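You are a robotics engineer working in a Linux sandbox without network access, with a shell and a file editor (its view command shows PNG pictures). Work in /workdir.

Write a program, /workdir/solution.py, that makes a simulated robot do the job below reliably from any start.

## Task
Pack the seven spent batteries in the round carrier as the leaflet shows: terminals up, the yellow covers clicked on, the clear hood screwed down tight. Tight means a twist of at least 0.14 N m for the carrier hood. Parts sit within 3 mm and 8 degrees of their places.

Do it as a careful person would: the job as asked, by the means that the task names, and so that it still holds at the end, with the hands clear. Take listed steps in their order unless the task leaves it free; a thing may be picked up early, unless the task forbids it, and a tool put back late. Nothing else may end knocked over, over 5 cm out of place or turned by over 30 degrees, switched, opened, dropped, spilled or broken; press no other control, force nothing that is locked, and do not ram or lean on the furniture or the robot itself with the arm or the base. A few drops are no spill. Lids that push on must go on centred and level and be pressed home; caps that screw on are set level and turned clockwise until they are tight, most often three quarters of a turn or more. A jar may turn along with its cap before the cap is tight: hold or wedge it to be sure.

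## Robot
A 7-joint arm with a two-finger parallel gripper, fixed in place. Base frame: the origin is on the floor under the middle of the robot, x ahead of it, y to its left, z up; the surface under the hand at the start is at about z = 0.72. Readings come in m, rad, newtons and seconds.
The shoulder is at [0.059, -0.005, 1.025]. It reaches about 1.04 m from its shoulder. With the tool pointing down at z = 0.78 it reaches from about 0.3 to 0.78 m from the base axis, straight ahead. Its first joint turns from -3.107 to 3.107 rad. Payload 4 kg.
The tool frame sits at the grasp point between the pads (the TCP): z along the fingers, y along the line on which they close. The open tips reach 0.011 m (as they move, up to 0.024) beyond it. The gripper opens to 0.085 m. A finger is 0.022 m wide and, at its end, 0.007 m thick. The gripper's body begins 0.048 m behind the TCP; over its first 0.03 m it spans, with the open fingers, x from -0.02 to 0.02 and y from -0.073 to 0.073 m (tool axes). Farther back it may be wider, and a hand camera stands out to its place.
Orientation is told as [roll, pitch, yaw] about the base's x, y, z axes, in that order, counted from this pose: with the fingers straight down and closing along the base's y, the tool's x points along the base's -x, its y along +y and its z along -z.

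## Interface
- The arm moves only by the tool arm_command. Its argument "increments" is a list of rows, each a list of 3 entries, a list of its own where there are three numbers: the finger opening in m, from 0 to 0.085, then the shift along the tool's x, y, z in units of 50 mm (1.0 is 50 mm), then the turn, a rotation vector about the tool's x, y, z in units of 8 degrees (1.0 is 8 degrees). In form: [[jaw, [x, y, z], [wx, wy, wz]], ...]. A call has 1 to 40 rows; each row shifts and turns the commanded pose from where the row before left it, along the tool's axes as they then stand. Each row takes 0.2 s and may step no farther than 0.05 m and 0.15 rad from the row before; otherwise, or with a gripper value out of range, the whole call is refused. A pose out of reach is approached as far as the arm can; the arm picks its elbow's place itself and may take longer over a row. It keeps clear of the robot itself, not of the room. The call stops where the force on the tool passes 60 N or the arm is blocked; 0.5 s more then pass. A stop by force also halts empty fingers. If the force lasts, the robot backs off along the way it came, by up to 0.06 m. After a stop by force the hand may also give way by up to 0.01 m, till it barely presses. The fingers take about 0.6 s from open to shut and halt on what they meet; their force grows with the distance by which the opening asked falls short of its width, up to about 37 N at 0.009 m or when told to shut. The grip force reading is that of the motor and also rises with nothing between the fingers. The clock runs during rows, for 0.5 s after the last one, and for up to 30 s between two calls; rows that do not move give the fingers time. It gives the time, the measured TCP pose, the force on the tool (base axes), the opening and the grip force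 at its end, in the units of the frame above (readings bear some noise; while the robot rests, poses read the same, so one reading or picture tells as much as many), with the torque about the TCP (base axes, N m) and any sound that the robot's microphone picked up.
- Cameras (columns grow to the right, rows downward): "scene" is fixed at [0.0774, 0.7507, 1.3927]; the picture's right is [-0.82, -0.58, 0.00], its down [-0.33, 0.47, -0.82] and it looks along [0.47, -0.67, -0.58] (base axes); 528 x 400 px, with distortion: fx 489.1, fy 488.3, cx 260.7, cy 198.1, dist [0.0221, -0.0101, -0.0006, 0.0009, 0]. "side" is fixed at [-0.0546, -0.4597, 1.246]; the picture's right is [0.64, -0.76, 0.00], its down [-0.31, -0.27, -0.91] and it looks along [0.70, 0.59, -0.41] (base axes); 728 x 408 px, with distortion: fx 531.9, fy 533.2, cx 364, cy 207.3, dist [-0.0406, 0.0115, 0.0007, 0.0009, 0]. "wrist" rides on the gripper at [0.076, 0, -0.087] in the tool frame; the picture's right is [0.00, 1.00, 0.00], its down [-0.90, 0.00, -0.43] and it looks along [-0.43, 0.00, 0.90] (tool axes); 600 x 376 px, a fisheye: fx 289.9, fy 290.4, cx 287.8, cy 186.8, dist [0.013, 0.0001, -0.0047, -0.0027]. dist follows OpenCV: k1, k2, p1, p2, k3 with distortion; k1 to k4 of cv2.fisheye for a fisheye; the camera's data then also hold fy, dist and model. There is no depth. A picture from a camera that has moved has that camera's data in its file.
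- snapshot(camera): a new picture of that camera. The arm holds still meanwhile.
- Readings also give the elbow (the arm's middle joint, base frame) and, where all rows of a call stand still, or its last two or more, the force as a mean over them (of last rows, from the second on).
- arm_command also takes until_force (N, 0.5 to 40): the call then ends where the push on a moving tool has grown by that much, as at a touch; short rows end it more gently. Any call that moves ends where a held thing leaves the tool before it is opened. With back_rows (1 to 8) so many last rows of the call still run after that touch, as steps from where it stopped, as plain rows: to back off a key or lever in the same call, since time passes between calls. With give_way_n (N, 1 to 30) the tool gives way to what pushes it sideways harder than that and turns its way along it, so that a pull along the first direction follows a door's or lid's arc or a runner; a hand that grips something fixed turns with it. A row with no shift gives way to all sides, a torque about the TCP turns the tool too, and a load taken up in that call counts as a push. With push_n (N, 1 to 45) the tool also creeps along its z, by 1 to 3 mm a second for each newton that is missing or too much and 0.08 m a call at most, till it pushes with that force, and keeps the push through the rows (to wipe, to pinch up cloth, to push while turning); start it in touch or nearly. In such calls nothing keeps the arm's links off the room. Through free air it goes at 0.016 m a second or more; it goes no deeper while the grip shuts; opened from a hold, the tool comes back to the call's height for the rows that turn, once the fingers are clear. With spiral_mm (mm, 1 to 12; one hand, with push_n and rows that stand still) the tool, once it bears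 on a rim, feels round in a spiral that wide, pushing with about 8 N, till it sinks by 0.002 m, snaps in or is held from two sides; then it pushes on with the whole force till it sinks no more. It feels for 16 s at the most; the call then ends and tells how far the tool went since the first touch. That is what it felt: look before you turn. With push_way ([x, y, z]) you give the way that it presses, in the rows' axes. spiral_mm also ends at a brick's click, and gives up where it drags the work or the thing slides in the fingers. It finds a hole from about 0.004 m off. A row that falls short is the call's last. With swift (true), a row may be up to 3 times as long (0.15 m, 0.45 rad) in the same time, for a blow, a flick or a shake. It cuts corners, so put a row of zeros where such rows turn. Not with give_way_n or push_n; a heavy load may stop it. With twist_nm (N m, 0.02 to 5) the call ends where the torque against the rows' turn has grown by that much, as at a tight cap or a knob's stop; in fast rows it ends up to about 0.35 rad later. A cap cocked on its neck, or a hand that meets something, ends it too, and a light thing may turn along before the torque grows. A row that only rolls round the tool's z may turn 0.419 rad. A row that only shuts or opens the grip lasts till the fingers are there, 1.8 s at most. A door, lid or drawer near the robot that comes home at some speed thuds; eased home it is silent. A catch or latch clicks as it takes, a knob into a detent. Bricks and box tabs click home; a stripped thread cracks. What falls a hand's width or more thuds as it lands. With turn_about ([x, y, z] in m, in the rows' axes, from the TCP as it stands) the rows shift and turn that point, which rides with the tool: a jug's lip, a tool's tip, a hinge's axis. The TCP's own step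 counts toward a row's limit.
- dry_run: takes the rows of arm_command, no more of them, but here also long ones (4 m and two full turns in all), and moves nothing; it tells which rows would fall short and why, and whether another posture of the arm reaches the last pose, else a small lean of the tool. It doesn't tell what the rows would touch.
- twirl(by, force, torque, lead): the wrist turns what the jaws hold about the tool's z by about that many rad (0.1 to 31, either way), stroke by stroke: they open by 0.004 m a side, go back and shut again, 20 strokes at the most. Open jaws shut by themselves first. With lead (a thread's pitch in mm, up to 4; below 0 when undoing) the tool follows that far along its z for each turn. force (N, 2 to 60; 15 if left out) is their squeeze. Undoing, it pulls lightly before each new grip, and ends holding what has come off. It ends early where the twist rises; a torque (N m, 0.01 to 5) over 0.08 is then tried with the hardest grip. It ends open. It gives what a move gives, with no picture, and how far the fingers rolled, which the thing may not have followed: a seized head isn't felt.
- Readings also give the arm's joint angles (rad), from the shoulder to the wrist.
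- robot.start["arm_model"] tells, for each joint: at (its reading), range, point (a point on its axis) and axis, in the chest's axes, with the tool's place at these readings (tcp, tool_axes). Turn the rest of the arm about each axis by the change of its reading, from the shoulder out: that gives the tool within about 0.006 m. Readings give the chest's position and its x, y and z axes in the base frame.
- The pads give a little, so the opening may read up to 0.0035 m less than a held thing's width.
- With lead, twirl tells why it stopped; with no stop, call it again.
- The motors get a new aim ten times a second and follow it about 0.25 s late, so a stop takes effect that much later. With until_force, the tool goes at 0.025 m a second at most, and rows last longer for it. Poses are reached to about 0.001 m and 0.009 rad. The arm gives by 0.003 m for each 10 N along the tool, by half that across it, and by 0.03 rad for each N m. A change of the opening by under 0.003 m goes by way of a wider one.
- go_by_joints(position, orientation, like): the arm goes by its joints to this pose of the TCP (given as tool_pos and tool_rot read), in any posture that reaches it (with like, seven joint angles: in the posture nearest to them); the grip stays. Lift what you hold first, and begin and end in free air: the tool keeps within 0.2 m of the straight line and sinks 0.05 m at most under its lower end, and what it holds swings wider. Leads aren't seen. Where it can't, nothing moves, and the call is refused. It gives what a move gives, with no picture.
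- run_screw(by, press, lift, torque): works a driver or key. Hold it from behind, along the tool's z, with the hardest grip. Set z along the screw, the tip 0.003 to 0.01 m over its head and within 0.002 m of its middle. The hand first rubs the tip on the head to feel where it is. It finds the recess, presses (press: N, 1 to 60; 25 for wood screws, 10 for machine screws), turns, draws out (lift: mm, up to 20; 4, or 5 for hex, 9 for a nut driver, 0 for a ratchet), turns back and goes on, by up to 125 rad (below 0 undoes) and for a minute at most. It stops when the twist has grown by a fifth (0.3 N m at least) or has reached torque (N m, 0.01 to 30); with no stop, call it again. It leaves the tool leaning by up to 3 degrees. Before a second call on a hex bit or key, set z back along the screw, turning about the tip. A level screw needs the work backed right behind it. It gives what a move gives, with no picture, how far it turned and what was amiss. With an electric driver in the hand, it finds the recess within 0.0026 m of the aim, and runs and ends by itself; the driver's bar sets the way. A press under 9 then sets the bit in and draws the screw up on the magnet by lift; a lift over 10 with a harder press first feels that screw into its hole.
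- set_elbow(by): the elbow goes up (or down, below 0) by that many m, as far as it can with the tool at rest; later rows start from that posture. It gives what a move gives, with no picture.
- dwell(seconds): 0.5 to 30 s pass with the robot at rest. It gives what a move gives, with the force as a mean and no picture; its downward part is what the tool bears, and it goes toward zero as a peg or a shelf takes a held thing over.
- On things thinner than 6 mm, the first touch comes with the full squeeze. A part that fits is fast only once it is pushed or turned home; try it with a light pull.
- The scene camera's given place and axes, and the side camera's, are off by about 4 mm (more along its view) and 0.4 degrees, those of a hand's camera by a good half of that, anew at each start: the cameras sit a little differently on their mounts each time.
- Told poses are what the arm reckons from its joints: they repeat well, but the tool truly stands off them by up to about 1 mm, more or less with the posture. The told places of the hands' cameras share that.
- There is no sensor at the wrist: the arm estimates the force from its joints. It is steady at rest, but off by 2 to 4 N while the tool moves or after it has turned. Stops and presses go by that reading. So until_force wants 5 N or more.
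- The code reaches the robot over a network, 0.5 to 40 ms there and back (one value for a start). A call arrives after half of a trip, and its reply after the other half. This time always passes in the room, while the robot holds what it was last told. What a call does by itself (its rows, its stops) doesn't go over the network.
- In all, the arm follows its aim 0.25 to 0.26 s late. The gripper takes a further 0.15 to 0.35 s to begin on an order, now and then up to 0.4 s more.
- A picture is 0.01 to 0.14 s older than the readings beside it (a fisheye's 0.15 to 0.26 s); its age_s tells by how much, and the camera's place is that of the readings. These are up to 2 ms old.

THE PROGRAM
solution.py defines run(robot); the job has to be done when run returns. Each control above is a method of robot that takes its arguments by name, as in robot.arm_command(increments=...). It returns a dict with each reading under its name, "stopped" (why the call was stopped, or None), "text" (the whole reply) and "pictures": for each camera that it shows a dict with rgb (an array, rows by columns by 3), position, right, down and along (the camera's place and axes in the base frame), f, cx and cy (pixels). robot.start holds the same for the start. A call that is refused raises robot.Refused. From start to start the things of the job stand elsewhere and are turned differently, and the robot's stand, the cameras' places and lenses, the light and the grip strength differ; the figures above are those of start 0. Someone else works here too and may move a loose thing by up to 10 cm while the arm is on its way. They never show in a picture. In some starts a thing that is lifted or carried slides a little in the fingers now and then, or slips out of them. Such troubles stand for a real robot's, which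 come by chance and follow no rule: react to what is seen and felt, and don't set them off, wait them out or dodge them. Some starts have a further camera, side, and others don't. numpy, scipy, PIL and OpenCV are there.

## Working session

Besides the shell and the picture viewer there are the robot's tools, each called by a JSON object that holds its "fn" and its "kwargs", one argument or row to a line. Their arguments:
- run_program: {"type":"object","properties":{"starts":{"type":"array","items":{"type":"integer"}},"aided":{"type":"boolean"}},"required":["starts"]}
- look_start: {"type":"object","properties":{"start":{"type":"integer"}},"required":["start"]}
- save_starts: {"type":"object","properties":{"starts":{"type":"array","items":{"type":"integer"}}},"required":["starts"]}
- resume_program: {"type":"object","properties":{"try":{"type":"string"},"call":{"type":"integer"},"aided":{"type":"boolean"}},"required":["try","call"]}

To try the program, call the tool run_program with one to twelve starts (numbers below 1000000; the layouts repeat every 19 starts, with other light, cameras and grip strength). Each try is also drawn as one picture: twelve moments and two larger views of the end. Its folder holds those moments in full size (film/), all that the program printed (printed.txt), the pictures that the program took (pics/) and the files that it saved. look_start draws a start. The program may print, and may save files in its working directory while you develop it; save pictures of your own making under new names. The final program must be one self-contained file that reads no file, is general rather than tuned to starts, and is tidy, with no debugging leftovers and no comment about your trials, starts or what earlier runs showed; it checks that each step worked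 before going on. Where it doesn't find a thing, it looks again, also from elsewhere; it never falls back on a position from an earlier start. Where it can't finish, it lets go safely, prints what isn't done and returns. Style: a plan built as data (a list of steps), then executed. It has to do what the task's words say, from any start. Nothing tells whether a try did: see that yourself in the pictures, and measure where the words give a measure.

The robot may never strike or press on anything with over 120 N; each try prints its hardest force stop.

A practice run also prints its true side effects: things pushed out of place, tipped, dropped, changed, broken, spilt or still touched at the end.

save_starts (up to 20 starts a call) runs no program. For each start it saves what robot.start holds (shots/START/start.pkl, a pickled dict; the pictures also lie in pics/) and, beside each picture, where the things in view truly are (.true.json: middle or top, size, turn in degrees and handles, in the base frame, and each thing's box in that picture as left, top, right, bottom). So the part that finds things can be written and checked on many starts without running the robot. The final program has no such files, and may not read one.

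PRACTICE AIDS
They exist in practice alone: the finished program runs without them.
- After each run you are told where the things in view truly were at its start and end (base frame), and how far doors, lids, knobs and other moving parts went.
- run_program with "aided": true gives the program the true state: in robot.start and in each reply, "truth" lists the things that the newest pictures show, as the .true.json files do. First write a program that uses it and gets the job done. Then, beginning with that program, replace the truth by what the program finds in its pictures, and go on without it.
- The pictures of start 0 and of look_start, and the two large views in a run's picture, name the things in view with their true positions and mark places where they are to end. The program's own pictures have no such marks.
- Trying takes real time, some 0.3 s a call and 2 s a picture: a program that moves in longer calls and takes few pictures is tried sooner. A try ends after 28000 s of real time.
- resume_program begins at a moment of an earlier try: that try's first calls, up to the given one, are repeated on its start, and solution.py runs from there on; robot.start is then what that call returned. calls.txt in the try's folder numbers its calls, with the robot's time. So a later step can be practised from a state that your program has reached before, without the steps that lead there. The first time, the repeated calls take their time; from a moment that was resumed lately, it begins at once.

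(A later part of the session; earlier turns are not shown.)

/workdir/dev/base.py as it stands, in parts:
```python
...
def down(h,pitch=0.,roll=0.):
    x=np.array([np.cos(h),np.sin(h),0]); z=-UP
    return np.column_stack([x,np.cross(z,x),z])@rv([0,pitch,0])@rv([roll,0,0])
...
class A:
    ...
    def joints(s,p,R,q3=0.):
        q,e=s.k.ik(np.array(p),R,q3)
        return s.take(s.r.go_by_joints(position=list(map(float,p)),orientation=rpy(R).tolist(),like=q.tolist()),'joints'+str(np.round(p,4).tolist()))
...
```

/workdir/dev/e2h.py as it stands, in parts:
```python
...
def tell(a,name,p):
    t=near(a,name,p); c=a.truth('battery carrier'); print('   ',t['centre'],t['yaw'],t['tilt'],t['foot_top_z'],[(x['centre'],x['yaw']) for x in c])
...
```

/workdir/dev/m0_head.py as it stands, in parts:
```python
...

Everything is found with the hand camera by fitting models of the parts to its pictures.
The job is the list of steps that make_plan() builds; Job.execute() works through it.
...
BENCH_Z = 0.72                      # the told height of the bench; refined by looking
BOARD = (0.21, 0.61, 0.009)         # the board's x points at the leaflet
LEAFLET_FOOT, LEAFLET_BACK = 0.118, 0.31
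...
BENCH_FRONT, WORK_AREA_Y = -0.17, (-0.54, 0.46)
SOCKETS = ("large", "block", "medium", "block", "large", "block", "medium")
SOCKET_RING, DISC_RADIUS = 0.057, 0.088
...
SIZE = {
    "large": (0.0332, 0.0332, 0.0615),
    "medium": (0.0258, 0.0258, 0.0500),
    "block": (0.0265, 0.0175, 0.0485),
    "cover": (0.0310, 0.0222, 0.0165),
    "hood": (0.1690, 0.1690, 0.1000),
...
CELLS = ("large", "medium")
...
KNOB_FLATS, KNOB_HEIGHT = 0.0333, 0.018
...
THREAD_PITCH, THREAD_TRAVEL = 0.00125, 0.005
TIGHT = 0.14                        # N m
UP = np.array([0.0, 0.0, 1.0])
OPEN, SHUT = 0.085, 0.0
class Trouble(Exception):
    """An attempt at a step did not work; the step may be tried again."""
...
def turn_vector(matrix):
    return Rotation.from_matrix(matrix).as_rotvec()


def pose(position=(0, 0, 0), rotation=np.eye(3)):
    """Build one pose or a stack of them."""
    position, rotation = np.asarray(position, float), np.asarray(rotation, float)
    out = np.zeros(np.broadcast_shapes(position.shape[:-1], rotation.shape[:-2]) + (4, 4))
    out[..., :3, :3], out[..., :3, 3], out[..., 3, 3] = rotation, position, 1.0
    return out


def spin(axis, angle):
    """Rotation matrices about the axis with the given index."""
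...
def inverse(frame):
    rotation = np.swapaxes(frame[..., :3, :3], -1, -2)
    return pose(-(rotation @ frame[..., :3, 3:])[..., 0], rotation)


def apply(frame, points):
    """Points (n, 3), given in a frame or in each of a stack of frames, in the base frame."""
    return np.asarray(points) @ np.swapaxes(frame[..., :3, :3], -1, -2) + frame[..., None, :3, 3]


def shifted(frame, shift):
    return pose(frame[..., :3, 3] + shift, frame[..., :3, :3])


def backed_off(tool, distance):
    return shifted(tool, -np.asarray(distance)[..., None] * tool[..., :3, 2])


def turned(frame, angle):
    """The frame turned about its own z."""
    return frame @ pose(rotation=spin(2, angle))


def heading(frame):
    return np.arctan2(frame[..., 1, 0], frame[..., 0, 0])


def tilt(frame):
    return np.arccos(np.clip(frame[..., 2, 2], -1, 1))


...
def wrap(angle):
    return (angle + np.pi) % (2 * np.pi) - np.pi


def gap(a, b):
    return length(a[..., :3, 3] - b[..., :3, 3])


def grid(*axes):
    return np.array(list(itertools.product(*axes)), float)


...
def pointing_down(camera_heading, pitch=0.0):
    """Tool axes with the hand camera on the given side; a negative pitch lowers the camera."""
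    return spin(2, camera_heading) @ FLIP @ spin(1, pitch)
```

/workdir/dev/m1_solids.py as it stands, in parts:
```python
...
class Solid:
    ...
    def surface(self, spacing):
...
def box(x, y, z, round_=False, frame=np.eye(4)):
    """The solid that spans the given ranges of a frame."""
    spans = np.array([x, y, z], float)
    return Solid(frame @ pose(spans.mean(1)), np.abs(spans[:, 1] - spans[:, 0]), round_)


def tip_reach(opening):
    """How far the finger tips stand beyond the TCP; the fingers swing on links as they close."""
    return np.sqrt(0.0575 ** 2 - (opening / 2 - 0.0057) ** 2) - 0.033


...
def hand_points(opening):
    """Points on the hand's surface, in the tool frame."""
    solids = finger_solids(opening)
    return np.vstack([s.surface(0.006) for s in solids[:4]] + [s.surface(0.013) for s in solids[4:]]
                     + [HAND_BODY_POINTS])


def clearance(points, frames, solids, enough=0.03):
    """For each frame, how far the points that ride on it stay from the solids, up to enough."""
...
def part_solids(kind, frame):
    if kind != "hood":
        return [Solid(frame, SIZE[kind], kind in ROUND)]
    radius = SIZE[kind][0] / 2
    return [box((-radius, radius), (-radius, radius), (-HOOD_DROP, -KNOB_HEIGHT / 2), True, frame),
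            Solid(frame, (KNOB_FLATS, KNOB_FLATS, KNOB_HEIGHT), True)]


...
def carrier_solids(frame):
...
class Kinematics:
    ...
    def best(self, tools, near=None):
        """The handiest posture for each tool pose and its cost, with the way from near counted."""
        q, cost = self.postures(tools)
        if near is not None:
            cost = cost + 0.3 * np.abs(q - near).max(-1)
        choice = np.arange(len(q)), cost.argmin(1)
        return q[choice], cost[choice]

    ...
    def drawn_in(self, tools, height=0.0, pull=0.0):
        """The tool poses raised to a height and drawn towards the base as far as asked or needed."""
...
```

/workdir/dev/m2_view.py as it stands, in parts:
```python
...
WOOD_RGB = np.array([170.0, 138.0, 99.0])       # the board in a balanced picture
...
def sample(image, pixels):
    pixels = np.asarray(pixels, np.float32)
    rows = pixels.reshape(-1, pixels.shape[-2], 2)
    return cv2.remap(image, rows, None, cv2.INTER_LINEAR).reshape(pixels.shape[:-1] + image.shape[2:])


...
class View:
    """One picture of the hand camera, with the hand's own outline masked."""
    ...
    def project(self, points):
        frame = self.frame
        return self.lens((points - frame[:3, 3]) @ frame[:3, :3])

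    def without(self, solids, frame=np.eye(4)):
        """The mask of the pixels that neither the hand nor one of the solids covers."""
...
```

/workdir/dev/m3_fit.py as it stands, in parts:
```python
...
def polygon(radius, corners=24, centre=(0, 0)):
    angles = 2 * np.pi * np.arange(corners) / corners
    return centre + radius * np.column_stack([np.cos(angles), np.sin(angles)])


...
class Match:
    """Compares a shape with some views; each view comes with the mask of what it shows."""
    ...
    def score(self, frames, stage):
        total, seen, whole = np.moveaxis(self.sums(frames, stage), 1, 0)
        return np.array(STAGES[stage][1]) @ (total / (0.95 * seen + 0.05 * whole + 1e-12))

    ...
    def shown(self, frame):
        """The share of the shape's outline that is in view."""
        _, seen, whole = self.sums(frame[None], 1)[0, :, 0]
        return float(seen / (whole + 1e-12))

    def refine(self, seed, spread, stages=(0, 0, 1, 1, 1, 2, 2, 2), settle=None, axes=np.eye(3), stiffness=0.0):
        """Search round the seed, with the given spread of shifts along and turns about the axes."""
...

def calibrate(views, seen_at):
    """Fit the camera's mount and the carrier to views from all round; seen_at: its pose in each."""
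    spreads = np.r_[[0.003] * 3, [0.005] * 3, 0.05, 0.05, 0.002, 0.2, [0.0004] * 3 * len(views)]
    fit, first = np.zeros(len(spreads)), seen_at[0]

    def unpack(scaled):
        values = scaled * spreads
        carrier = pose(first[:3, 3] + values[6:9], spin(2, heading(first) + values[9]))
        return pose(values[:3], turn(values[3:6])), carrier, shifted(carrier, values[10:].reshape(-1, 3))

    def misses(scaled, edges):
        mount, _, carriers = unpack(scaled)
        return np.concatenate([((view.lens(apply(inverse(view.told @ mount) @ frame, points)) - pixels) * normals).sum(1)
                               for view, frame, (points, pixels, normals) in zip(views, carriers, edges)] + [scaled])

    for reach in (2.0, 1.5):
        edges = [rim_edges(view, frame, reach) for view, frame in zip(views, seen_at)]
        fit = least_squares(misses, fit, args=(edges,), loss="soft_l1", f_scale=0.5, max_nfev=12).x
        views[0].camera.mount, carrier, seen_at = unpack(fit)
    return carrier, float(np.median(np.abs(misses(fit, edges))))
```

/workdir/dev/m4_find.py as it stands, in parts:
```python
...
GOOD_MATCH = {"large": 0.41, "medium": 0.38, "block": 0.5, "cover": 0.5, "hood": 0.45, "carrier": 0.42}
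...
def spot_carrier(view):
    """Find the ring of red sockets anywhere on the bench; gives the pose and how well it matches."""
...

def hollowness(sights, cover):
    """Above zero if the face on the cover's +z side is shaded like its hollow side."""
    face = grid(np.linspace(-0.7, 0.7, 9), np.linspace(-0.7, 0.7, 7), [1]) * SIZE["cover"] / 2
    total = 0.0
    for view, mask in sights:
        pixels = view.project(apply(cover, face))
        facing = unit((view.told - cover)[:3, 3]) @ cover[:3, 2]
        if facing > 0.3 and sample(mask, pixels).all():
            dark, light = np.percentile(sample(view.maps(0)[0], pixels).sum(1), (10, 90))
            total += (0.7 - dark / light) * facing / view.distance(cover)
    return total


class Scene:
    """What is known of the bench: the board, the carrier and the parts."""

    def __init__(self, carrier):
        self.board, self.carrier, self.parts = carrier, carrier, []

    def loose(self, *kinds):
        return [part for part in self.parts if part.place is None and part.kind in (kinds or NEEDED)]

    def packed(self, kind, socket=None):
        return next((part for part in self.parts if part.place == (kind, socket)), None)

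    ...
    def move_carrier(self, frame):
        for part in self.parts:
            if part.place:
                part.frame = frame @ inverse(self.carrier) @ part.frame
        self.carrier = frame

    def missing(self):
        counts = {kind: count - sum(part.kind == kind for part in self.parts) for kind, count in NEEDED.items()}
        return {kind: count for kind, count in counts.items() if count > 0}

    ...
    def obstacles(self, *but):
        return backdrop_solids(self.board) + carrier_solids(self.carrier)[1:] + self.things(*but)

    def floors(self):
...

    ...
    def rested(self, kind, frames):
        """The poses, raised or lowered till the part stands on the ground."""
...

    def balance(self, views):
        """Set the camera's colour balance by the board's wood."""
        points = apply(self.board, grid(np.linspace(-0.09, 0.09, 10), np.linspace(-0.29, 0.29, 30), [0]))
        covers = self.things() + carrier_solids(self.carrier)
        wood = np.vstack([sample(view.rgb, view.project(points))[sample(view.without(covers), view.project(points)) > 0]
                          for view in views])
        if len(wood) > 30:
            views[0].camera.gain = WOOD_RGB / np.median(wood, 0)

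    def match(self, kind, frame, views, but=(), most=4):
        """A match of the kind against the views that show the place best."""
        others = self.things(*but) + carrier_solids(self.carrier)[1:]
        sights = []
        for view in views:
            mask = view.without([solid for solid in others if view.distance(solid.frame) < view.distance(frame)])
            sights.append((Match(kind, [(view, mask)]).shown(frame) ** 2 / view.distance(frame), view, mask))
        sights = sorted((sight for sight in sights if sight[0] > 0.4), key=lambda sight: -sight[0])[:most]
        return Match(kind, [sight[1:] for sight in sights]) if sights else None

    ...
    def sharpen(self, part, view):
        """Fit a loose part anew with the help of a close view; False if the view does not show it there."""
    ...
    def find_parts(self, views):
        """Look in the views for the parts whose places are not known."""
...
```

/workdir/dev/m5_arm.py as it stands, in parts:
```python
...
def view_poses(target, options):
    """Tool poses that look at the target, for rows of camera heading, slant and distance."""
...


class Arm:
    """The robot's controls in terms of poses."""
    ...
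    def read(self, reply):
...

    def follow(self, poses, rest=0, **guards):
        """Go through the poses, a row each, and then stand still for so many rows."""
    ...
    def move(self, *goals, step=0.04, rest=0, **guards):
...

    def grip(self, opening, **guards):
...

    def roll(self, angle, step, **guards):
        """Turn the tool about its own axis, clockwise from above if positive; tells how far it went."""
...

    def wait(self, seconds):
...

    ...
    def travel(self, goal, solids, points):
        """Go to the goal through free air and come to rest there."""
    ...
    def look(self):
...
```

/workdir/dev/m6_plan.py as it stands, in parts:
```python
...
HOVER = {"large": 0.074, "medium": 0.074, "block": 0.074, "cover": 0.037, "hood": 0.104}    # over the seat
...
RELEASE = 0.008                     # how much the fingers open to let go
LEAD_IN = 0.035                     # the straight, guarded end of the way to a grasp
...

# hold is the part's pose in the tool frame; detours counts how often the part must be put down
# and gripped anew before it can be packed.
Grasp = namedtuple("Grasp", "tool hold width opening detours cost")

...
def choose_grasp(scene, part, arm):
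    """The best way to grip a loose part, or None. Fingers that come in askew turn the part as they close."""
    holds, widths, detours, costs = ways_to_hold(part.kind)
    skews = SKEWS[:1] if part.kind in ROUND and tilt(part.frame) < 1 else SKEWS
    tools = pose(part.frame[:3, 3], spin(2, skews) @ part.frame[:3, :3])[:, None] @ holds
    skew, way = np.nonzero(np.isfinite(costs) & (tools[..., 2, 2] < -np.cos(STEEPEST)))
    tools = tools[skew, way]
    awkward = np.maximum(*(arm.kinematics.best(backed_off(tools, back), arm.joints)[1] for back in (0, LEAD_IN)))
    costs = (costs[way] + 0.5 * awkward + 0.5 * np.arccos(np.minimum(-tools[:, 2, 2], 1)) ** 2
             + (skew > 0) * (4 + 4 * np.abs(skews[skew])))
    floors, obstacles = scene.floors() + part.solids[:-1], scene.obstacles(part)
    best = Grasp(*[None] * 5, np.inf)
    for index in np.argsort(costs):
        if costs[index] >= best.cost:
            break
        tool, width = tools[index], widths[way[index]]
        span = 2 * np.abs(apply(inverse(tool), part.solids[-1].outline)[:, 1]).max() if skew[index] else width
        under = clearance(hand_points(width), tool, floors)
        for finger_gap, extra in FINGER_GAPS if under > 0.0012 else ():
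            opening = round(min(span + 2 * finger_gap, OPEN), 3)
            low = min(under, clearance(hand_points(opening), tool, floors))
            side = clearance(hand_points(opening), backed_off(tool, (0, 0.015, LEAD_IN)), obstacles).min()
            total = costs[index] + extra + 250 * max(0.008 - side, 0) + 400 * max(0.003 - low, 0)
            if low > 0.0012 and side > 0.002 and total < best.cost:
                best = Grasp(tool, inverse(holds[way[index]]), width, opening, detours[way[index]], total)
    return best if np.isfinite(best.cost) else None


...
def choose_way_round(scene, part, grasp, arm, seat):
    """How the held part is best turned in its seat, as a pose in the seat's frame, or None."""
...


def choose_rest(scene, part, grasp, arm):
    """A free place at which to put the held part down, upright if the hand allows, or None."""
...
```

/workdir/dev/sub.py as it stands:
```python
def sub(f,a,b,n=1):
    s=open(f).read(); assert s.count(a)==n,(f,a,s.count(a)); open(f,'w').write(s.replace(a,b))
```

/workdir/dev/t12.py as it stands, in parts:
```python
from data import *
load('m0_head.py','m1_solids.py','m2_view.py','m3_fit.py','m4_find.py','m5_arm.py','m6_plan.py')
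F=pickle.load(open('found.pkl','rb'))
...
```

```bash
cd /workdir/dev; df -h /workdir | tail -1; ls ../runs/011_start19 ../runs/011_start19/pics | head -24; cat > m7_job.py <<'E'


# ---------------------------------------------------------------- the job

# Looks at the bench: the place, from the carrier along the board's axes; the side on which the
# camera stands, from straight away from the robot; the view's slant and its distance.
LOOKS_BEFORE = ((0, 0.17, 140, 25, 0.33), (0, -0.12, 140, 30, 0.30), (0.04, -0.33, 135, 30, 0.28))
LOOKS_AT_CARRIER = ((0, 0, 100, 35, 0.22), (0, 0, 20, 12, 0.22), (0, 0, -70, 30, 0.22), (0, 0, -140, 14, 0.22))
LOOKS_AFTER = ((0, -0.12, -140, 30, 0.30), (0.06, -0.30, -125, 35, 0.28))
LOOKS_NEARBY = ((0, 0, 125, 25, 0.27), (0, 0, 30, 15, 0.27), (0, 0, -110, 25, 0.27))
LOOKS_AFAR = ((0.05, 0.36, 120, 20, 0.33), (0.12, 0.3, 150, 35, 0.3), (0, 0.3, -120, 20, 0.33),
              (0.12, -0.3, -150, 35, 0.3), (0.03, -0.45, -90, 20, 0.33), (0.05, -0.42, 130, 25, 0.33))
ENTRY = {"large": 0.018, "medium": 0.018, "block": 0.018, "cover": 0.012, "hood": 0.012}    # depth of the fit
STAND_OFF = 0.075                   # the hand's distance from a grasp for the last look
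STROKE = 1.5 * np.pi
ATTEMPTS = 8

Step = namedtuple("Step", "name action done")


class Job:
    """The actions from which the plan is made; each checks its result and raises Trouble if it is bad."""

    def __init__(self, robot):
        self.arm = Arm(robot)
        self.first_view = View(robot.start["pictures"]["wrist"], self.arm.tool, self.arm.width, self.arm.camera)
        self.scene = self.held = self.grasp = None
        self.lost = []              # places at which parts went missing
        self.screwed = 0.0          # the angle by which the hood has been turned
        self.surveyed = self.tight = self.clear = False

    # ------------------------------------------------------------ moving

    def hand(self):
        points = [hand_points(round(max(self.arm.jaw, self.arm.width), 3))]
        if self.held:
            points += [solid.surface(0.008) for solid in part_solids(self.held.kind, self.grasp.hold)]
        return np.vstack(points)

    def solids(self, wary):
        """What the hand keeps clear of; if wary, that includes wherever an unseen part might stand."""
        if self.scene is None:
            return [box((0.2, 2), (-2, 2), (0, BENCH_Z + 0.2))]
        unseen = box((BENCH_FRONT, LEAFLET_BACK), WORK_AREA_Y, (0, 0.1), frame=self.scene.board)
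        return self.scene.floors() + self.scene.obstacles(self.held) + [unseen] * wary

    def check(self, goal=None):
        """Make sure that the held part is still there, and that the hand has arrived."""
        arm, part = self.arm, self.held
        if part:
            part.frame = arm.tool @ self.grasp.hold
            if arm.width < min(SIZE[part.kind][1], self.grasp.width) - 0.006:
                self.held = None
                self.lose(part)
                raise Trouble(f"the {part.kind} slipped out of the fingers")
        if goal is not None and gap(arm.tool, goal) > 0.005:
            raise Trouble(f"the hand did not get to its goal ({arm.stopped or 'out of reach'})")

    def go(self, goal, wary=False):
        self.arm.travel(goal, self.solids(wary), self.hand())
        self.check(goal)

    def rise(self, height):
        goal = self.arm.kinematics.drawn_in(shifted(self.arm.tool, height * UP)[None])[0]
        self.arm.move(goal, step=0.02, rest=1)
        self.check(goal)

    # ------------------------------------------------------------ looking

    def look_at(self, target, side, slant, distance):
        """A view of the target from about the given side, or None if the arm cannot get one."""
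        arm = self.arm
        changes = grid(np.radians([0, -15, 15, -30, 30, -50, 50]), np.radians([0, -10, 10, 20]), [0, 0.03, 0.06, 0.1])
        outwards = target - arm.kinematics.shoulder
        tools = view_poses(target, changes + [np.arctan2(outwards[1], outwards[0]) + side, slant, distance])
        costs = 0.5 * arm.kinematics.best(tools, arm.joints)[1] + np.abs(changes) @ [1.5, 2, 10]
        for index in np.argsort(costs)[:np.isfinite(costs).sum()]:
            if clearance(self.hand(), tools[index], self.solids(True)) > 0.02:
                self.go(tools[index], wary=True)
                return arm.look()
        return None

    def look_round(self, centre, looks, sense):
        if not self.held:
            self.arm.jaw = OPEN
        frame = pose(np.append(centre[:2], self.scene.board[2, 3] + 0.02), self.scene.board[:3, :3])
        views = [self.look_at(apply(frame, [(x, y, 0)])[0], sense * np.radians(side), np.radians(slant), distance)
                 for x, y, side, slant, distance in looks]
        return [view for view in views if view]

    def sense(self):
        """The side to begin a round of looks on, so that the wrist has to turn one way only."""
        return np.copysign(1, self.arm.joints[6])

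    def find_board(self):
        """Find the carrier, from the first picture or from elsewhere, and the board round it."""
        others = (self.look_at(np.array([0.6, y, BENCH_Z]), 2.3 * self.sense(), 0.5, 0.42) for y in (0.1, 0.35, -0.2))
        for view in filter(None, itertools.chain([self.first_view], others)):
            carrier, quality = spot_carrier(view)
            if quality > GOOD_MATCH["carrier"]:
                self.scene = Scene(carrier, spot_board(view, carrier))
                return
        raise Trouble("the carrier is not to be seen")

    def survey(self):
        """Calibrate the hand camera on the carrier and find all the parts."""
        if self.scene is None:
            self.find_board()
        scene, sense = self.scene, self.sense()
        before, close, after = (self.look_round(scene.carrier[:3, 3], looks, sense)
                                for looks in (LOOKS_BEFORE, LOOKS_AT_CARRIER, LOOKS_AFTER))
        if len(close) < 3 or not scene.find_carrier(close):
            self.find_carrier()
            raise Trouble("the carrier has moved")
        carrier, miss = calibrate(close, scene.carrier)
        if miss > 0.7:
            self.arm.camera.mount = np.eye(4)
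            raise Trouble("the views of the carrier do not agree")
        views = before + close + after
        scene.settle_board(carrier, views)
        scene.find_parts(views)
        self.surveyed = True
        if scene.missing():
            self.search()

    def find_carrier(self):
        for looks in LOOKS_NEARBY, LOOKS_BEFORE:
            if self.scene.find_carrier(self.look_round(self.scene.carrier[:3, 3], looks, self.sense())):
                return
        raise Trouble("the carrier is not to be seen")

    def lose(self, part):
        self.scene.parts.remove(part)
        self.lost.append(part.frame[:3, 3])

    def review(self, view):
        """Notice what has been moved; True if nothing has."""
        gone = self.scene.gone(view)
        for part in gone:
            self.lose(part)
        if self.scene.track_carrier(view, 0.7) is False:
            self.find_carrier()
            return False
        return not gone

    def search(self):
        """Look for the missing parts where they were lost, and then all over the bench."""
        scene, views = self.scene, []
        rounds = [(place, LOOKS_NEARBY) for place in self.lost[:2]]
        rounds += [(scene.board[:3, 3], looks) for looks in (LOOKS_BEFORE + LOOKS_AFTER, LOOKS_AFAR, LOOKS_AT_CARRIER)]
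        for centre, looks in rounds:
            if not scene.missing():
                break
            fresh = self.look_round(centre, looks, self.sense())
            for view in fresh:
                self.review(view)
            views += fresh
            scene.find_parts(views)
        self.lost = []

    # ------------------------------------------------------------ picking up and putting down

    def choose(self, kind):
        """The loose part of a kind that is easiest to grip."""
        if self.lost or not self.scene.loose(kind):
            self.search()
        choices = [(part, choose_grasp(self.scene, part, self.arm)) for part in self.scene.loose(kind)]
        if not choices:
            raise Trouble(f"no loose {kind} is to be seen")
        part, grasp = min(choices, key=lambda choice: choice[1].cost)
        if grasp.tool is None:
            self.lose(part)
            raise Trouble(f"the hand cannot get at the {kind}")
        return part, grasp

    def pick(self, kind):
        """Take a last look at a loose part of the kind, grip it and lift it."""
        arm, scene = self.arm, self.scene
        part, grasp = self.choose(kind)
        arm.jaw = grasp.opening
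        self.go(arm.kinematics.drawn_in(backed_off(grasp.tool, STAND_OFF)[None])[0])
        view = arm.look()
        if not scene.sharpen(part, view):
            self.lose(part)
            raise Trouble(f"the {kind} is no longer where it was seen")
        if not self.review(view):
            raise Trouble("something has been moved")
        grasp = choose_grasp(scene, part, arm)
        if grasp.tool is None:
            raise Trouble(f"the hand cannot get at the {kind}")
        arm.jaw = grasp.opening
        self.go(backed_off(grasp.tool, LEAD_IN))
        for _ in range(2):
            if gap(arm.tool, grasp.tool) > 0.002:
                arm.move(grasp.tool, step=0.005, rest=1, until_force=7)
        if gap(arm.tool, grasp.tool) < 0.004:
            arm.grip(SHUT)
        if arm.jaw > SHUT or not grasp.width - 0.003 < arm.width < grasp.span + 0.003:
            arm.grip(grasp.opening)
            arm.move(backed_off(grasp.tool, LEAD_IN))
            self.lose(part)
            raise Trouble(f"the fingers did not close on the {kind}")
        if arm.width > grasp.width + 0.002:
            grasp = grasp._replace(width=arm.width, detours=max(grasp.detours, 1))
        self.held, self.grasp, part.sights = part, grasp, []
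        self.rise(0.03)

    def offer(self, target, height):
        """Bring the held part over a target and see how it sits in the fingers."""
        self.go(self.arm.kinematics.drawn_in(shifted(target @ inverse(self.grasp.hold), height * UP)[None])[0])
        view = self.arm.look()
        self.grasp = self.grasp._replace(hold=fit_hold(self.held.kind, self.grasp.hold, view))
        self.check()
        return view

    def lower(self, goal, entry):
        """Line the tool up over the goal and go down till the part touches; tells how far short that is."""
        arm = self.arm
        arm.move(shifted(goal, (self.held.frame - goal @ self.grasp.hold)[2, 3] * UP))
        for _ in range(2):
            self.check()
            arm.move(shifted(goal, (entry + 0.005) * UP), step=0.005, rest=1, until_force=7)
        self.check()
        arm.move(shifted(goal, -0.008 * UP), step=0.003, until_force=6)
        self.check()
        return (arm.tool - goal)[2, 3]

    def let_go(self, distance):
        part, arm = self.held, self.arm
        part.frame, self.held = arm.tool @ self.grasp.hold, None
        arm.grip(arm.width + RELEASE)
        arm.move(backed_off(arm.tool, distance), step=0.015, rest=2)
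        return part

    def put_down(self):
        """Put the held part on a free place, as nearly upright as the hand allows."""
        rest = choose_rest(self.scene, self.held, self.grasp, self.arm)
        if rest is None:
            raise Trouble(f"there is no place to put the {self.held.kind} down")
        self.offer(rest, LEAD_IN)
        goal = rest @ inverse(self.grasp.hold)
        if self.lower(goal, 0.003) > 0.004:
            self.arm.move(shifted(goal, -0.004 * UP), step=0.002, until_force=7)
            self.check()
        part = self.let_go(LEAD_IN)
        part.frame = self.scene.rested(part.kind, part.frame)

    def fetch(self, kind):
        """Get a part of the kind into the fingers so that it can be packed."""
        for _ in range(5):
            if not self.held:
                self.pick(kind)
            if not self.grasp.detours:
                return
            self.put_down()
        raise Trouble(f"the {kind} cannot be gripped from above")

    # ------------------------------------------------------------ packing

    def press(self, force, **options):
        self.arm.follow([], 5, push_n=force, **options)
        self.check()

    def put_in(self, kind, socket):
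        """Lower the held part into its seat; False if it stays on the rim."""
        arm, scene = self.arm, self.scene
        way = choose_way_round(scene, self.held, self.grasp, arm, scene.seat(kind, socket))
        if way is None:
            raise Trouble(f"the hand cannot get the {kind} to its seat")
        view = self.offer(scene.seat(kind, socket) @ way, HOVER[kind])
        if not scene.track_carrier(view, 0.0):
            self.find_carrier()
            return False
        goal = shifted(scene.seat(kind, socket) @ way @ inverse(self.grasp.hold), THREAD_TRAVEL * (kind == "hood") * UP)
        if clearance(hand_points(self.grasp.width), goal, scene.obstacles(self.held) + scene.floors()) < 0.001:
            raise Trouble(f"the {kind} has slid too far in the fingers")
        slack = 0.4 * ENTRY[kind]
        if self.lower(goal, ENTRY[kind]) > slack:
            self.press(12, spiral_mm=4)
        if (arm.tool - goal)[2, 3] < slack:
            return True
        self.rise(ENTRY[kind])
        return False

    def pack(self, kind, socket=None):
        """Put a battery into its socket, a cover onto its battery or the hood onto its thread."""
        self.fetch(kind)
        if not any(self.put_in(kind, socket) for _ in range(3)):
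            raise Trouble(f"the {kind} does not go into its seat")
        self.press(5 if kind == "hood" else 15)
        part = self.let_go(0.05)
        view = self.arm.look()
        self.scene.track_carrier(view, 0.0)
        if not self.scene.take_seat(part, socket, view):
            self.lose(part)
            raise Trouble(f"the {kind} does not sit in its place")

    # ------------------------------------------------------------ the hood

    def knob_grasp(self, hood):
        """The level grasp on the knob's flats from which the wrist can turn a whole stroke."""
        outwards = hood.frame[:3, 3] - self.arm.kinematics.shoulder
        wanted = np.arctan2(outwards[1], outwards[0]) + STROKE / 2
        nearest = wanted + wrap(8 * (heading(hood.frame) - wanted) + np.pi) / 8
        return pose(hood.frame[:3, 3] + (tip_reach(KNOB_FLATS) - 0.004) * UP, pointing_down(nearest))

    def grip_knob(self, hood):
        """Turn the open hand back, see where the knob is and grip it gently."""
        arm, tool = self.arm, self.knob_grasp(hood)
        arm.jaw = KNOB_FLATS + 0.018
        if gap(arm.tool, tool) > 0.006:
            self.go(backed_off(tool, LEAD_IN))
            arm.move(tool, step=0.005, rest=2, until_force=7)
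        else:
            outwards = tool[:3, 3] - arm.kinematics.shoulder
            now, then = wrap(heading(np.array([arm.tool, tool])) - np.arctan2(outwards[1], outwards[0]))
            arm.roll(now - then, 0.4)
            arm.move(tool, rest=2)
        self.check(tool)
        if not self.scene.track_knob(hood, arm.look()):
            self.lose(hood)
            raise Trouble("the hood's knob is not where it was")
        arm.move(self.knob_grasp(hood), rest=1)
        arm.grip(KNOB_FLATS - 0.005)
        if abs(arm.width - KNOB_FLATS) > 0.004:
            raise Trouble("the fingers did not close on the knob")

    def screw_hood(self):
        """Turn the hood clockwise, stroke by stroke, till it is down and takes the torque."""
        arm, hood = self.arm, self.scene.packed("hood")
        turns = 2 * np.pi * THREAD_TRAVEL / THREAD_PITCH
        while self.screwed < 1.6 * turns:
            self.grip_knob(hood)
            quick = np.clip(0.92 * turns - self.screwed, 0, STROKE)
            angle = arm.roll(quick, 0.4, push_n=6, twist_nm=0.25) if quick > 0.2 else 0.0
            if angle < STROKE - 0.2:
                angle += arm.roll(STROKE - angle, 0.08, push_n=10, twist_nm=0.25)
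            self.screwed += angle
            hood.frame = shifted(turned(hood.frame, -angle), -angle / (2 * np.pi) * THREAD_PITCH * UP)
            self.tight = "torque" in arm.stopped and self.takes_torque()
            arm.grip(KNOB_FLATS + 0.018)
            if self.tight:
                return
        self.screwed, hood.place = 0.0, None
        raise Trouble("the hood's thread does not take")

    def takes_torque(self):
        """Turn a little farther, pressing the carrier down, and read the twist that the knob holds."""
        self.arm.roll(0.06, 0.015, push_n=15)
        return self.arm.torque[2] > TIGHT + 0.25

    def withdraw(self):
        """Lift the hand clear and see that the hood is down."""
        hood = self.scene.packed("hood")
        self.arm.move(backed_off(self.arm.tool, 0.03), step=0.015, rest=2)
        seen = self.scene.track_knob(hood, self.arm.look())
        if not seen or gap(hood.frame, self.scene.seat("hood")) > 0.004:
            self.tight = False
            raise Trouble("the hood is not down")
        self.rise(0.06)
        self.clear = True

    # ------------------------------------------------------------ working through the plan

    def recover(self):
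        """After a failed attempt: empty the fingers and let whatever has dropped come to rest."""
        try:
            if self.held:
                self.put_down()
        except Trouble as trouble:
            print(f"Could not put the part down: {trouble}.")
        self.arm.wait(2.0)

    def give_up(self):
        """Set down what is still held, where it is, and lift the hand."""
        arm = self.arm
        if self.held:
            arm.move(pose(np.append(arm.tool[:2, 3], BENCH_Z), arm.tool[:3, :3]), step=0.01, until_force=6)
            self.let_go(LEAD_IN)
        elif arm.jaw < arm.width:
            arm.grip(arm.width + RELEASE)
        arm.move(arm.kinematics.drawn_in(arm.tool[None], BENCH_Z + 0.22)[0])

    def execute(self, plan):
        """Always work on the first step that is not done, until all are or one has failed too often."""
        attempts = dict.fromkeys(plan, ATTEMPTS)
        while undone := [step for step in plan if not step.done()]:
            step = undone[0]
            if not attempts[step]:
                self.give_up()
                print("Not done: " + "; ".join(step.name for step in undone) + ".")
                return
            attempts[step] -= 1
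            try:
                step.action()
            except Trouble as trouble:
                print(f"Could not {step.name} this time: {trouble}.")
                self.recover()
        print("The carrier is packed and its hood is tight.")


def make_plan(job):
    """The leaflet's steps, in its order."""
    def packing(name, kind, socket=None):
        return Step(name, partial(job.pack, kind, socket), lambda: job.surveyed and job.scene.packed(kind, socket))

    def sockets(kind):
        return [socket for socket, fits in enumerate(SOCKETS) if fits == kind]

    return [
        Step("find the carrier and the parts", job.survey, lambda: job.surveyed),
        *[packing(f"put a {kind} battery into socket {socket + 1}", kind, socket)
          for kind in ("large", "medium", "block") for socket in sockets(kind)],
        *[packing(f"click a cover onto the battery in socket {socket + 1}", "cover", socket)
          for socket in sockets("block")],
        packing("set the hood on", "hood"),
        Step("screw the hood tight", job.screw_hood, lambda: job.tight),
        Step("take the hand away", job.withdraw, lambda: job.clear),
    ]


def run(robot):
    job = Job(robot)
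    job.execute(make_plan(job))
E
python3 - <<'E'
from sub import sub
sub('m6_plan.py','''# hold is the part's pose in the tool frame; detours counts how often the part must be put down
# and gripped anew before it can be packed.
Grasp = namedtuple("Grasp", "tool hold width opening detours cost")''','''# hold is the part's pose in the tool frame; span is its width as the fingers come in; detours counts
# how often it must be put down and gripped anew before it can be packed.
Grasp = namedtuple("Grasp", "tool hold width span opening detours cost", defaults=[None] * 6 + [np.inf])''')
sub('m6_plan.py','best = Grasp(*[None] * 5, np.inf)','best = Grasp()')
sub('m6_plan.py','width, opening, detours[way[index]], total)\n    return best if np.isfinite(best.cost) else None','width, span, opening, detours[way[index]], total)\n    return best')
sub('m6_plan.py','The best way to grip a loose part, or None. Fingers','The best way to grip a loose part, if any. Fingers')
sub('t12.py','if g]','if g.tool is not None]')
sub('m3_fit.py','''def calibrate(views, seen_at):
    """Fit the camera's mount and the carrier to views from all round; seen_at: its pose in each."""
    spreads = np.r_[[0.003] * 3, [0.005] * 3, 0.05, 0.05, 0.002, 0.2, [0.0004] * 3 * len(views)]
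    fit, first = np.zeros(len(spreads)), seen_at[0]
''','''def calibrate(views, rough):
    """Fit the camera's mount and the carrier to views from all round; gives the carrier and the miss in pixels."""
    seen_at = [Match("carrier", [(view, view.clear)]).refine(rough, (0.004, 0.004, 0.002, 0, 0, 0.03)) for view in views]
    spreads = np.r_[[0.003] * 3, [0.005] * 3, 0.05, 0.05, 0.002, 0.2, [0.0004] * 3 * len(views)]
    fit, first = np.zeros(len(spreads)), pose(np.append(rough[:2, 3], BENCH_Z + BOARD[2]), rough[:3, :3])
''')
s=open('m3_fit.py').read()
s+='''

def fit_hold(kind, hold, view):
    """How a part sits in the fingers: about as it was gripped, unless the view shows that it has slid."""
    match, seed, axes = Match(kind, [(view, view.clear)]), view.tool @ hold, view.tool[:3, :3]
    near = match.refine(seed, (0.001, 0.0006, 0.001, 0, 0.02, 0), (1, 1, 2, 2, 2, 2), axes=axes, stiffness=0.01)
    slid = [match.refine(seed, (0.004, 0.001, 0.005, 0, 0.15, 0), axes=axes, stiffness=0.003) for _ in range(3)]
    frames = np.array([near] + slid)
    return inverse(view.tool) @ frames[(match.score(frames, 2) + [0.03, 0, 0, 0]).argmax()]
'''
open('m3_fit.py','w').write(s)
sub('m4_find.py','''def hollowness(''','''def spot_board(view, carrier):
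    """Find the board under the carrier, and take a first colour balance from it."""
    mask = view.without(carrier_solids(carrier))
    ring = view.project(apply(carrier, np.column_stack([polygon(DISC_RADIUS + 0.009, 120), np.zeros(120)])))
    view.camera.gain = WOOD_RGB / np.median(sample(view.rgb, ring)[sample(mask, ring) > 0], 0)
    match = Match("board", [(view, mask)])
    seeds = pose(carrier[:3, 3], spin(2, np.arctan2(carrier[1, 3], carrier[0, 3]) + np.radians(np.arange(-75, 76, 2.5))))
    return match.refine(seeds[match.score(seeds, 0).argmax()], (0.004, 0.004, 0, 0, 0, 0.03))


def hollowness(''')
sub('m4_find.py','''    def __init__(self, carrier):
        self.board, self.carrier, self.parts = carrier, carrier, []''','''    def __init__(self, carrier, board):
        self.carrier, self.board, self.parts = carrier, board, []''')
s=open('m4_find.py').read()
a=s.index('    def balance'); b=s.index('    def match(')
s=s[:a]+'''    def settle_board(self, carrier, views):
        """Take over the calibrated carrier, fit the board at its height and balance the colours by the wood."""
        self.carrier = carrier
        sights = [(view, view.without(carrier_solids(carrier))) for view in views]
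        seed = shifted(self.board, (carrier - self.board)[2, 3] * UP)
        self.board = Match("board", sights).refine(seed, (0.01, 0.01, 0, 0, 0, 0.02))
        points = apply(self.board, grid(np.linspace(-0.09, 0.09, 10), np.linspace(-0.29, 0.29, 30), [0]))
        wood = [sample(view.rgb, view.project(points))[sample(mask, view.project(points)) > 0] for view, mask in sights]
        views[0].camera.gain = WOOD_RGB / np.median(np.vstack(wood), 0)

    def carrier_match(self, views):
        covers = [part.solids[-1] for part in self.parts]
        return Match("carrier", [(view, view.without(covers)) for view in views])

    def track_carrier(self, view, least_shown):
        """Follow small moves of the carrier; False if it is not there, None if the view cannot tell."""
        match = self.carrier_match([view])
        if least_shown and (view.distance(self.carrier) > 0.33 or match.shown(self.carrier) < least_shown):
            return None
        frame = match.refine(self.carrier, (0.002, 0.002, 0.0007, 0, 0, 0.02), stiffness=0.002)
        if match.quality(frame) < GOOD_MATCH["carrier"]:
            return False
        self.move_carrier(frame)
        return True

    def find_carrier(self, views):
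        """Find the carrier afresh, and which way round it stands; False if the views do not show it."""
        rough, quality = max(map(spot_carrier, views), key=lambda pair: pair[1], default=(None, 0.0))
        if not quality:
            return False
        rough, found = shifted(rough, (self.carrier - rough)[2, 3] * UP), []
        for index in range(len(SOCKETS)):
            before = self.carrier
            self.move_carrier(turned(rough, 2 * np.pi * index / len(SOCKETS)))
            match = self.carrier_match(views)
            frame = match.refine(self.carrier, (0.004, 0.004, 0.002, 0, 0, 0.03), (0, 0, 1, 1, 1))
            found.append((match.quality(frame), frame))
            self.move_carrier(before)
        quality, frame = max(found, key=lambda pair: pair[0])
        if quality > GOOD_MATCH["carrier"]:
            self.move_carrier(frame)
        return quality > GOOD_MATCH["carrier"]

    def track_knob(self, hood, view):
        """Follow the hood on its thread; False if the view does not show it there."""
        match = Match("hood", [(view, view.clear)])
        frame = match.refine(hood.frame, (0.0015, 0.0015, 0.001, 0, 0, 0.12), stiffness=0.002)
        if match.quality(frame) < GOOD_MATCH["hood"]:
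            return False
        hood.frame = frame
        return True

    def take_seat(self, part, socket, view):
        """Count a part as packed if the view shows it in its seat."""
        seat = self.seat(part.kind, socket)
        if part.kind == "hood":
            seat = shifted(turned(seat, heading(part.frame) - heading(seat)), THREAD_TRAVEL * UP)
        match = self.match(part.kind, seat, [view], [part])
        if match is None:
            return False
        frame = match.refine(seat, (0.001, 0.001, 0.002, 0.02, 0.02, 0.02), stiffness=0.005)
        if match.quality(frame) < 0.8 * GOOD_MATCH[part.kind] or gap(frame, seat) > 0.004:
            return False
        part.frame, part.place = seat, (part.kind, socket)
        return True

'''+s[b:]
open('m4_find.py','w').write(s)
E
cat > dbg.py <<'E'


# ================================================================ DEV ONLY
import pickle, time, traceback
_KINDS={'large battery':'large','medium battery':'medium','block battery':'block','terminal cover':'cover','carrier hood':'hood','battery carrier':'carrier'}
_G=dict(truth=None,shots=[],t=0,log=open('log.txt','w'),job=None)
def _p(*a): print(f"[{_G['t']:.0f}#{_G.get('n',0)}]",*a,file=_G['log'],flush=True)
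def _mm(v): return '('+' '.join(f'{x*1000:.1f}' for x in v)+')'
def _err(kind,f):
    T=[t for t in _G['truth'] or [] if _KINDS.get(t['name'])==kind and 'size' in t]
    if not T: return ''
    c=f[:3,3]+{'hood':-0.041,'carrier':0.05}.get(kind,0)*f[:3,2]
    t=min(T,key=lambda t:np.linalg.norm(c-t['centre'])); per={'hood':45}.get(kind,180)
    dy=(np.degrees(heading(f))-t['yaw']-90*(kind=='carrier')+per/2)%per-per/2
    return f"err{_mm(c-t['centre'])} tilt {np.degrees(tilt(f)):.0f}/{t['tilt']}"+(f" dyaw {dy:.0f}" if kind not in CELLS else '')
class _Rob:
    def __init__(s,r): s.r=r; s.start=r.start; s.Refused=r.Refused; _G['truth']=r.start.get('truth')
    def __getattr__(s,name):
        def f(**k):
            o=getattr(s.r,name)(**k); _G['n']=_G.get('n',0)+1; _G['t']=o.get('t',_G['t'])
            if name=='snapshot': _G['truth']=o.get('truth')
            else:
                g={a:b for a,b in k.items() if a in('push_n','twist_nm','spiral_mm')}
                heard=[l for l in o['text'].split('\n') if l.startswith(('heard','the tool went'))]
                if g or heard or o['stopped']:
                    _p('    ',name[:4],g or '',f"z={o['tool_pos'][2]} F={o['wrist_force']} Tz={o['wrist_torque'][2]} w={o['grip_width']} ff={o['finger_force']}",*heard,(o['stopped'] or '')[:48])
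            return o
        return f
def _wrap(cls,name,after=None,before=None):
    old=getattr(cls,name) if cls else globals()[name]
    def new(*a,**k):
        b=before(*a,**k) if before else None
        r=old(*a,**k)
        if after: after(r,b,*a,**k)
        return r
    setattr(cls,name,new) if cls else globals().__setitem__(name,new)
def _shot(v,b,arm):
    j=_G['job']; S=j.scene; v.index=len(_G['shots'])+1
    _G['shots'].append(dict(told=v.told,tool=v.tool,width=arm.width,focal=v.focal,centre=v.centre,dist=v.distortion,mount=arm.camera.mount,gain=arm.camera.gain,truth=_G['truth'],n=_G['n'],
        by=traceback.extract_stack()[-3].name,held=(j.held.kind,j.grasp.hold) if j.held else None,
        scene=(S.carrier,S.board,[(p.kind,p.frame,p.quality,[],p.place) for p in S.parts]) if S else None))
_wrap(Arm,'look',_shot)
_wrap(None,'calibrate',lambda r,b,vs,c:_p('calib',round(r[1],2),_err('carrier',r[0]),_mm(vs[0].camera.mount[:3,3])))
_wrap(Scene,'find_parts',lambda r,b,S,vs:[_p('find',len(vs),'views; missing',S.missing())]+[_p('   ',p.kind,p.frame[:3,3].round(3),f'q={p.quality:.2f} tilt {np.degrees(tilt(p.frame)):.0f}') for p in S.parts if p not in b],lambda S,vs:list(S.parts))
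_wrap(Scene,'sharpen',lambda r,b,S,p,v:_p(f' sharpen pic{v.index}',p.kind,r,p.frame[:3,3].round(3),'moved',_mm((p.frame-b)[:3,3]),f"q={Match(p.kind,[(v,v.clear)]).quality(p.frame):.2f} tilt {np.degrees(tilt(p.frame)):.0f}",_err(p.kind,p.frame)),lambda S,p,v:p.frame)
_wrap(Scene,'gone',lambda r,b,S,v:r and _p(f' gone pic{v.index}',[(p.kind,p.frame[:3,3].round(3)) for p in r]))
_wrap(Scene,'track_carrier',lambda r,b,S,v,l:r is None or _p(f'  carrier pic{v.index}',r,'moved',_mm((S.carrier-b)[:3,3]),f"q={S.carrier_match([v]).quality(S.carrier):.2f} shown={S.carrier_match([v]).shown(S.carrier):.2f}",_err('carrier',S.carrier)),lambda S,v,l:S.carrier)
_wrap(Scene,'find_carrier',lambda r,b,S,vs:_p('find_carrier',r,S.carrier[:3,3].round(3),round(np.degrees(heading(S.carrier))),round(S.carrier_match(vs).quality(S.carrier),2)))
_wrap(Scene,'track_knob',lambda r,b,S,h,v:_p(f'  knob pic{v.index}',r,'moved',_mm((h.frame-b)[:3,3]),round(np.degrees(wrap(heading(h.frame)-heading(b)))),'off seat',_mm((h.frame-S.seat('hood'))[:3,3]),f"q={Match('hood',[(v,v.clear)]).quality(h.frame):.2f}",_err('hood',h.frame)),lambda S,h,v:h.frame)
_wrap(Scene,'take_seat',lambda r,b,S,p,s,v:_p(f'  seated pic{v.index}',r,f"q={(S.match(p.kind,p.frame,[v],[p]) or Match(p.kind,[(v,v.clear)])).quality(p.frame):.2f}",_err(p.kind,p.frame)))
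_wrap(None,'fit_hold',lambda r,b,k,h,v:_p(f'  hold pic{v.index}',_mm((r-h)[:3,3]),f"pitch {np.degrees(turn_vector(r[:3,:3]@h[:3,:3].T)[1]):.1f} q={Match(k,[(v,v.clear)]).quality(v.tool@r):.2f}",_err(k,v.tool@r)))
_wrap(Job,'pick',lambda r,b,j,k:_p(f" picked d{j.grasp.detours:.0f} cost {j.grasp.cost:.1f} w={j.arm.width} tooltilt {np.degrees(np.arccos(min(1,-j.grasp.tool[2,2]))):.0f}"))
_wrap(Job,'lower',lambda r,b,j,g,e:_p(f"  lowered short={r*1000:.1f} lateral",_mm((j.arm.tool-g)[:2,3])))
_wrap(Job,'pack',None,lambda j,k,s=None:_p('PACK',k,s))
_wrap(Job,'put_down',None,lambda j:_p(' put_down'))
_wrap(Job,'search',None,lambda j:_p('SEARCH',j.scene.missing(),np.round(j.lost,3).tolist()))
_wrap(Job,'takes_torque',lambda r,b,j:_p('  torque',r,j.arm.torque[2],'turns',round(j.screwed/6.283,2)))
_ti=Trouble.__init__
Trouble.__init__=lambda s,m:(_p('TROUBLE',m),_ti(s,m))[1]
def run(robot):
    job=_G['job']=Job(_Rob(robot)); job.first_view.index=0
    try: job.execute(make_plan(job))
    finally:
        pickle.dump(_G['shots'],open('shots.pkl','wb')); _p('cpu',round(time.process_time()))
E
cat > mk.sh <<'E'
#!/bin/bash
cd /workdir/dev; cat m0_head.py m1_solids.py m2_view.py m3_fit.py m4_find.py m5_arm.py m6_plan.py m7_job.py "$@" > ../solution.py; python3 -c "import ast;ast.parse(open('../solution.py').read())"; cd ..; python3 -B -c "import os;os.chdir('/tmp');exec(open('/workdir/solution.py').read())"
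E
./mk.sh dbg.py; python3 -m pyflakes ../solution.py 2>&1 | head
```

```text
/dev/vda        252G  1.9G   80G   3% /
../runs/011_start19:
calls.txt
film
film.png
pics
printed.txt
shots.pkl
solution.py

../runs/011_start19/pics:
000_scene.json
000_scene.png
000_side.json
000_side.png
000_wrist.json
000_wrist.png
002_wrist.json
002_wrist.png
005_wrist.json
005_wrist.png
007_wrist.json
007_wrist.png
009_wrist.json
009_wrist.png
python3.13: No module named pyflakes
```

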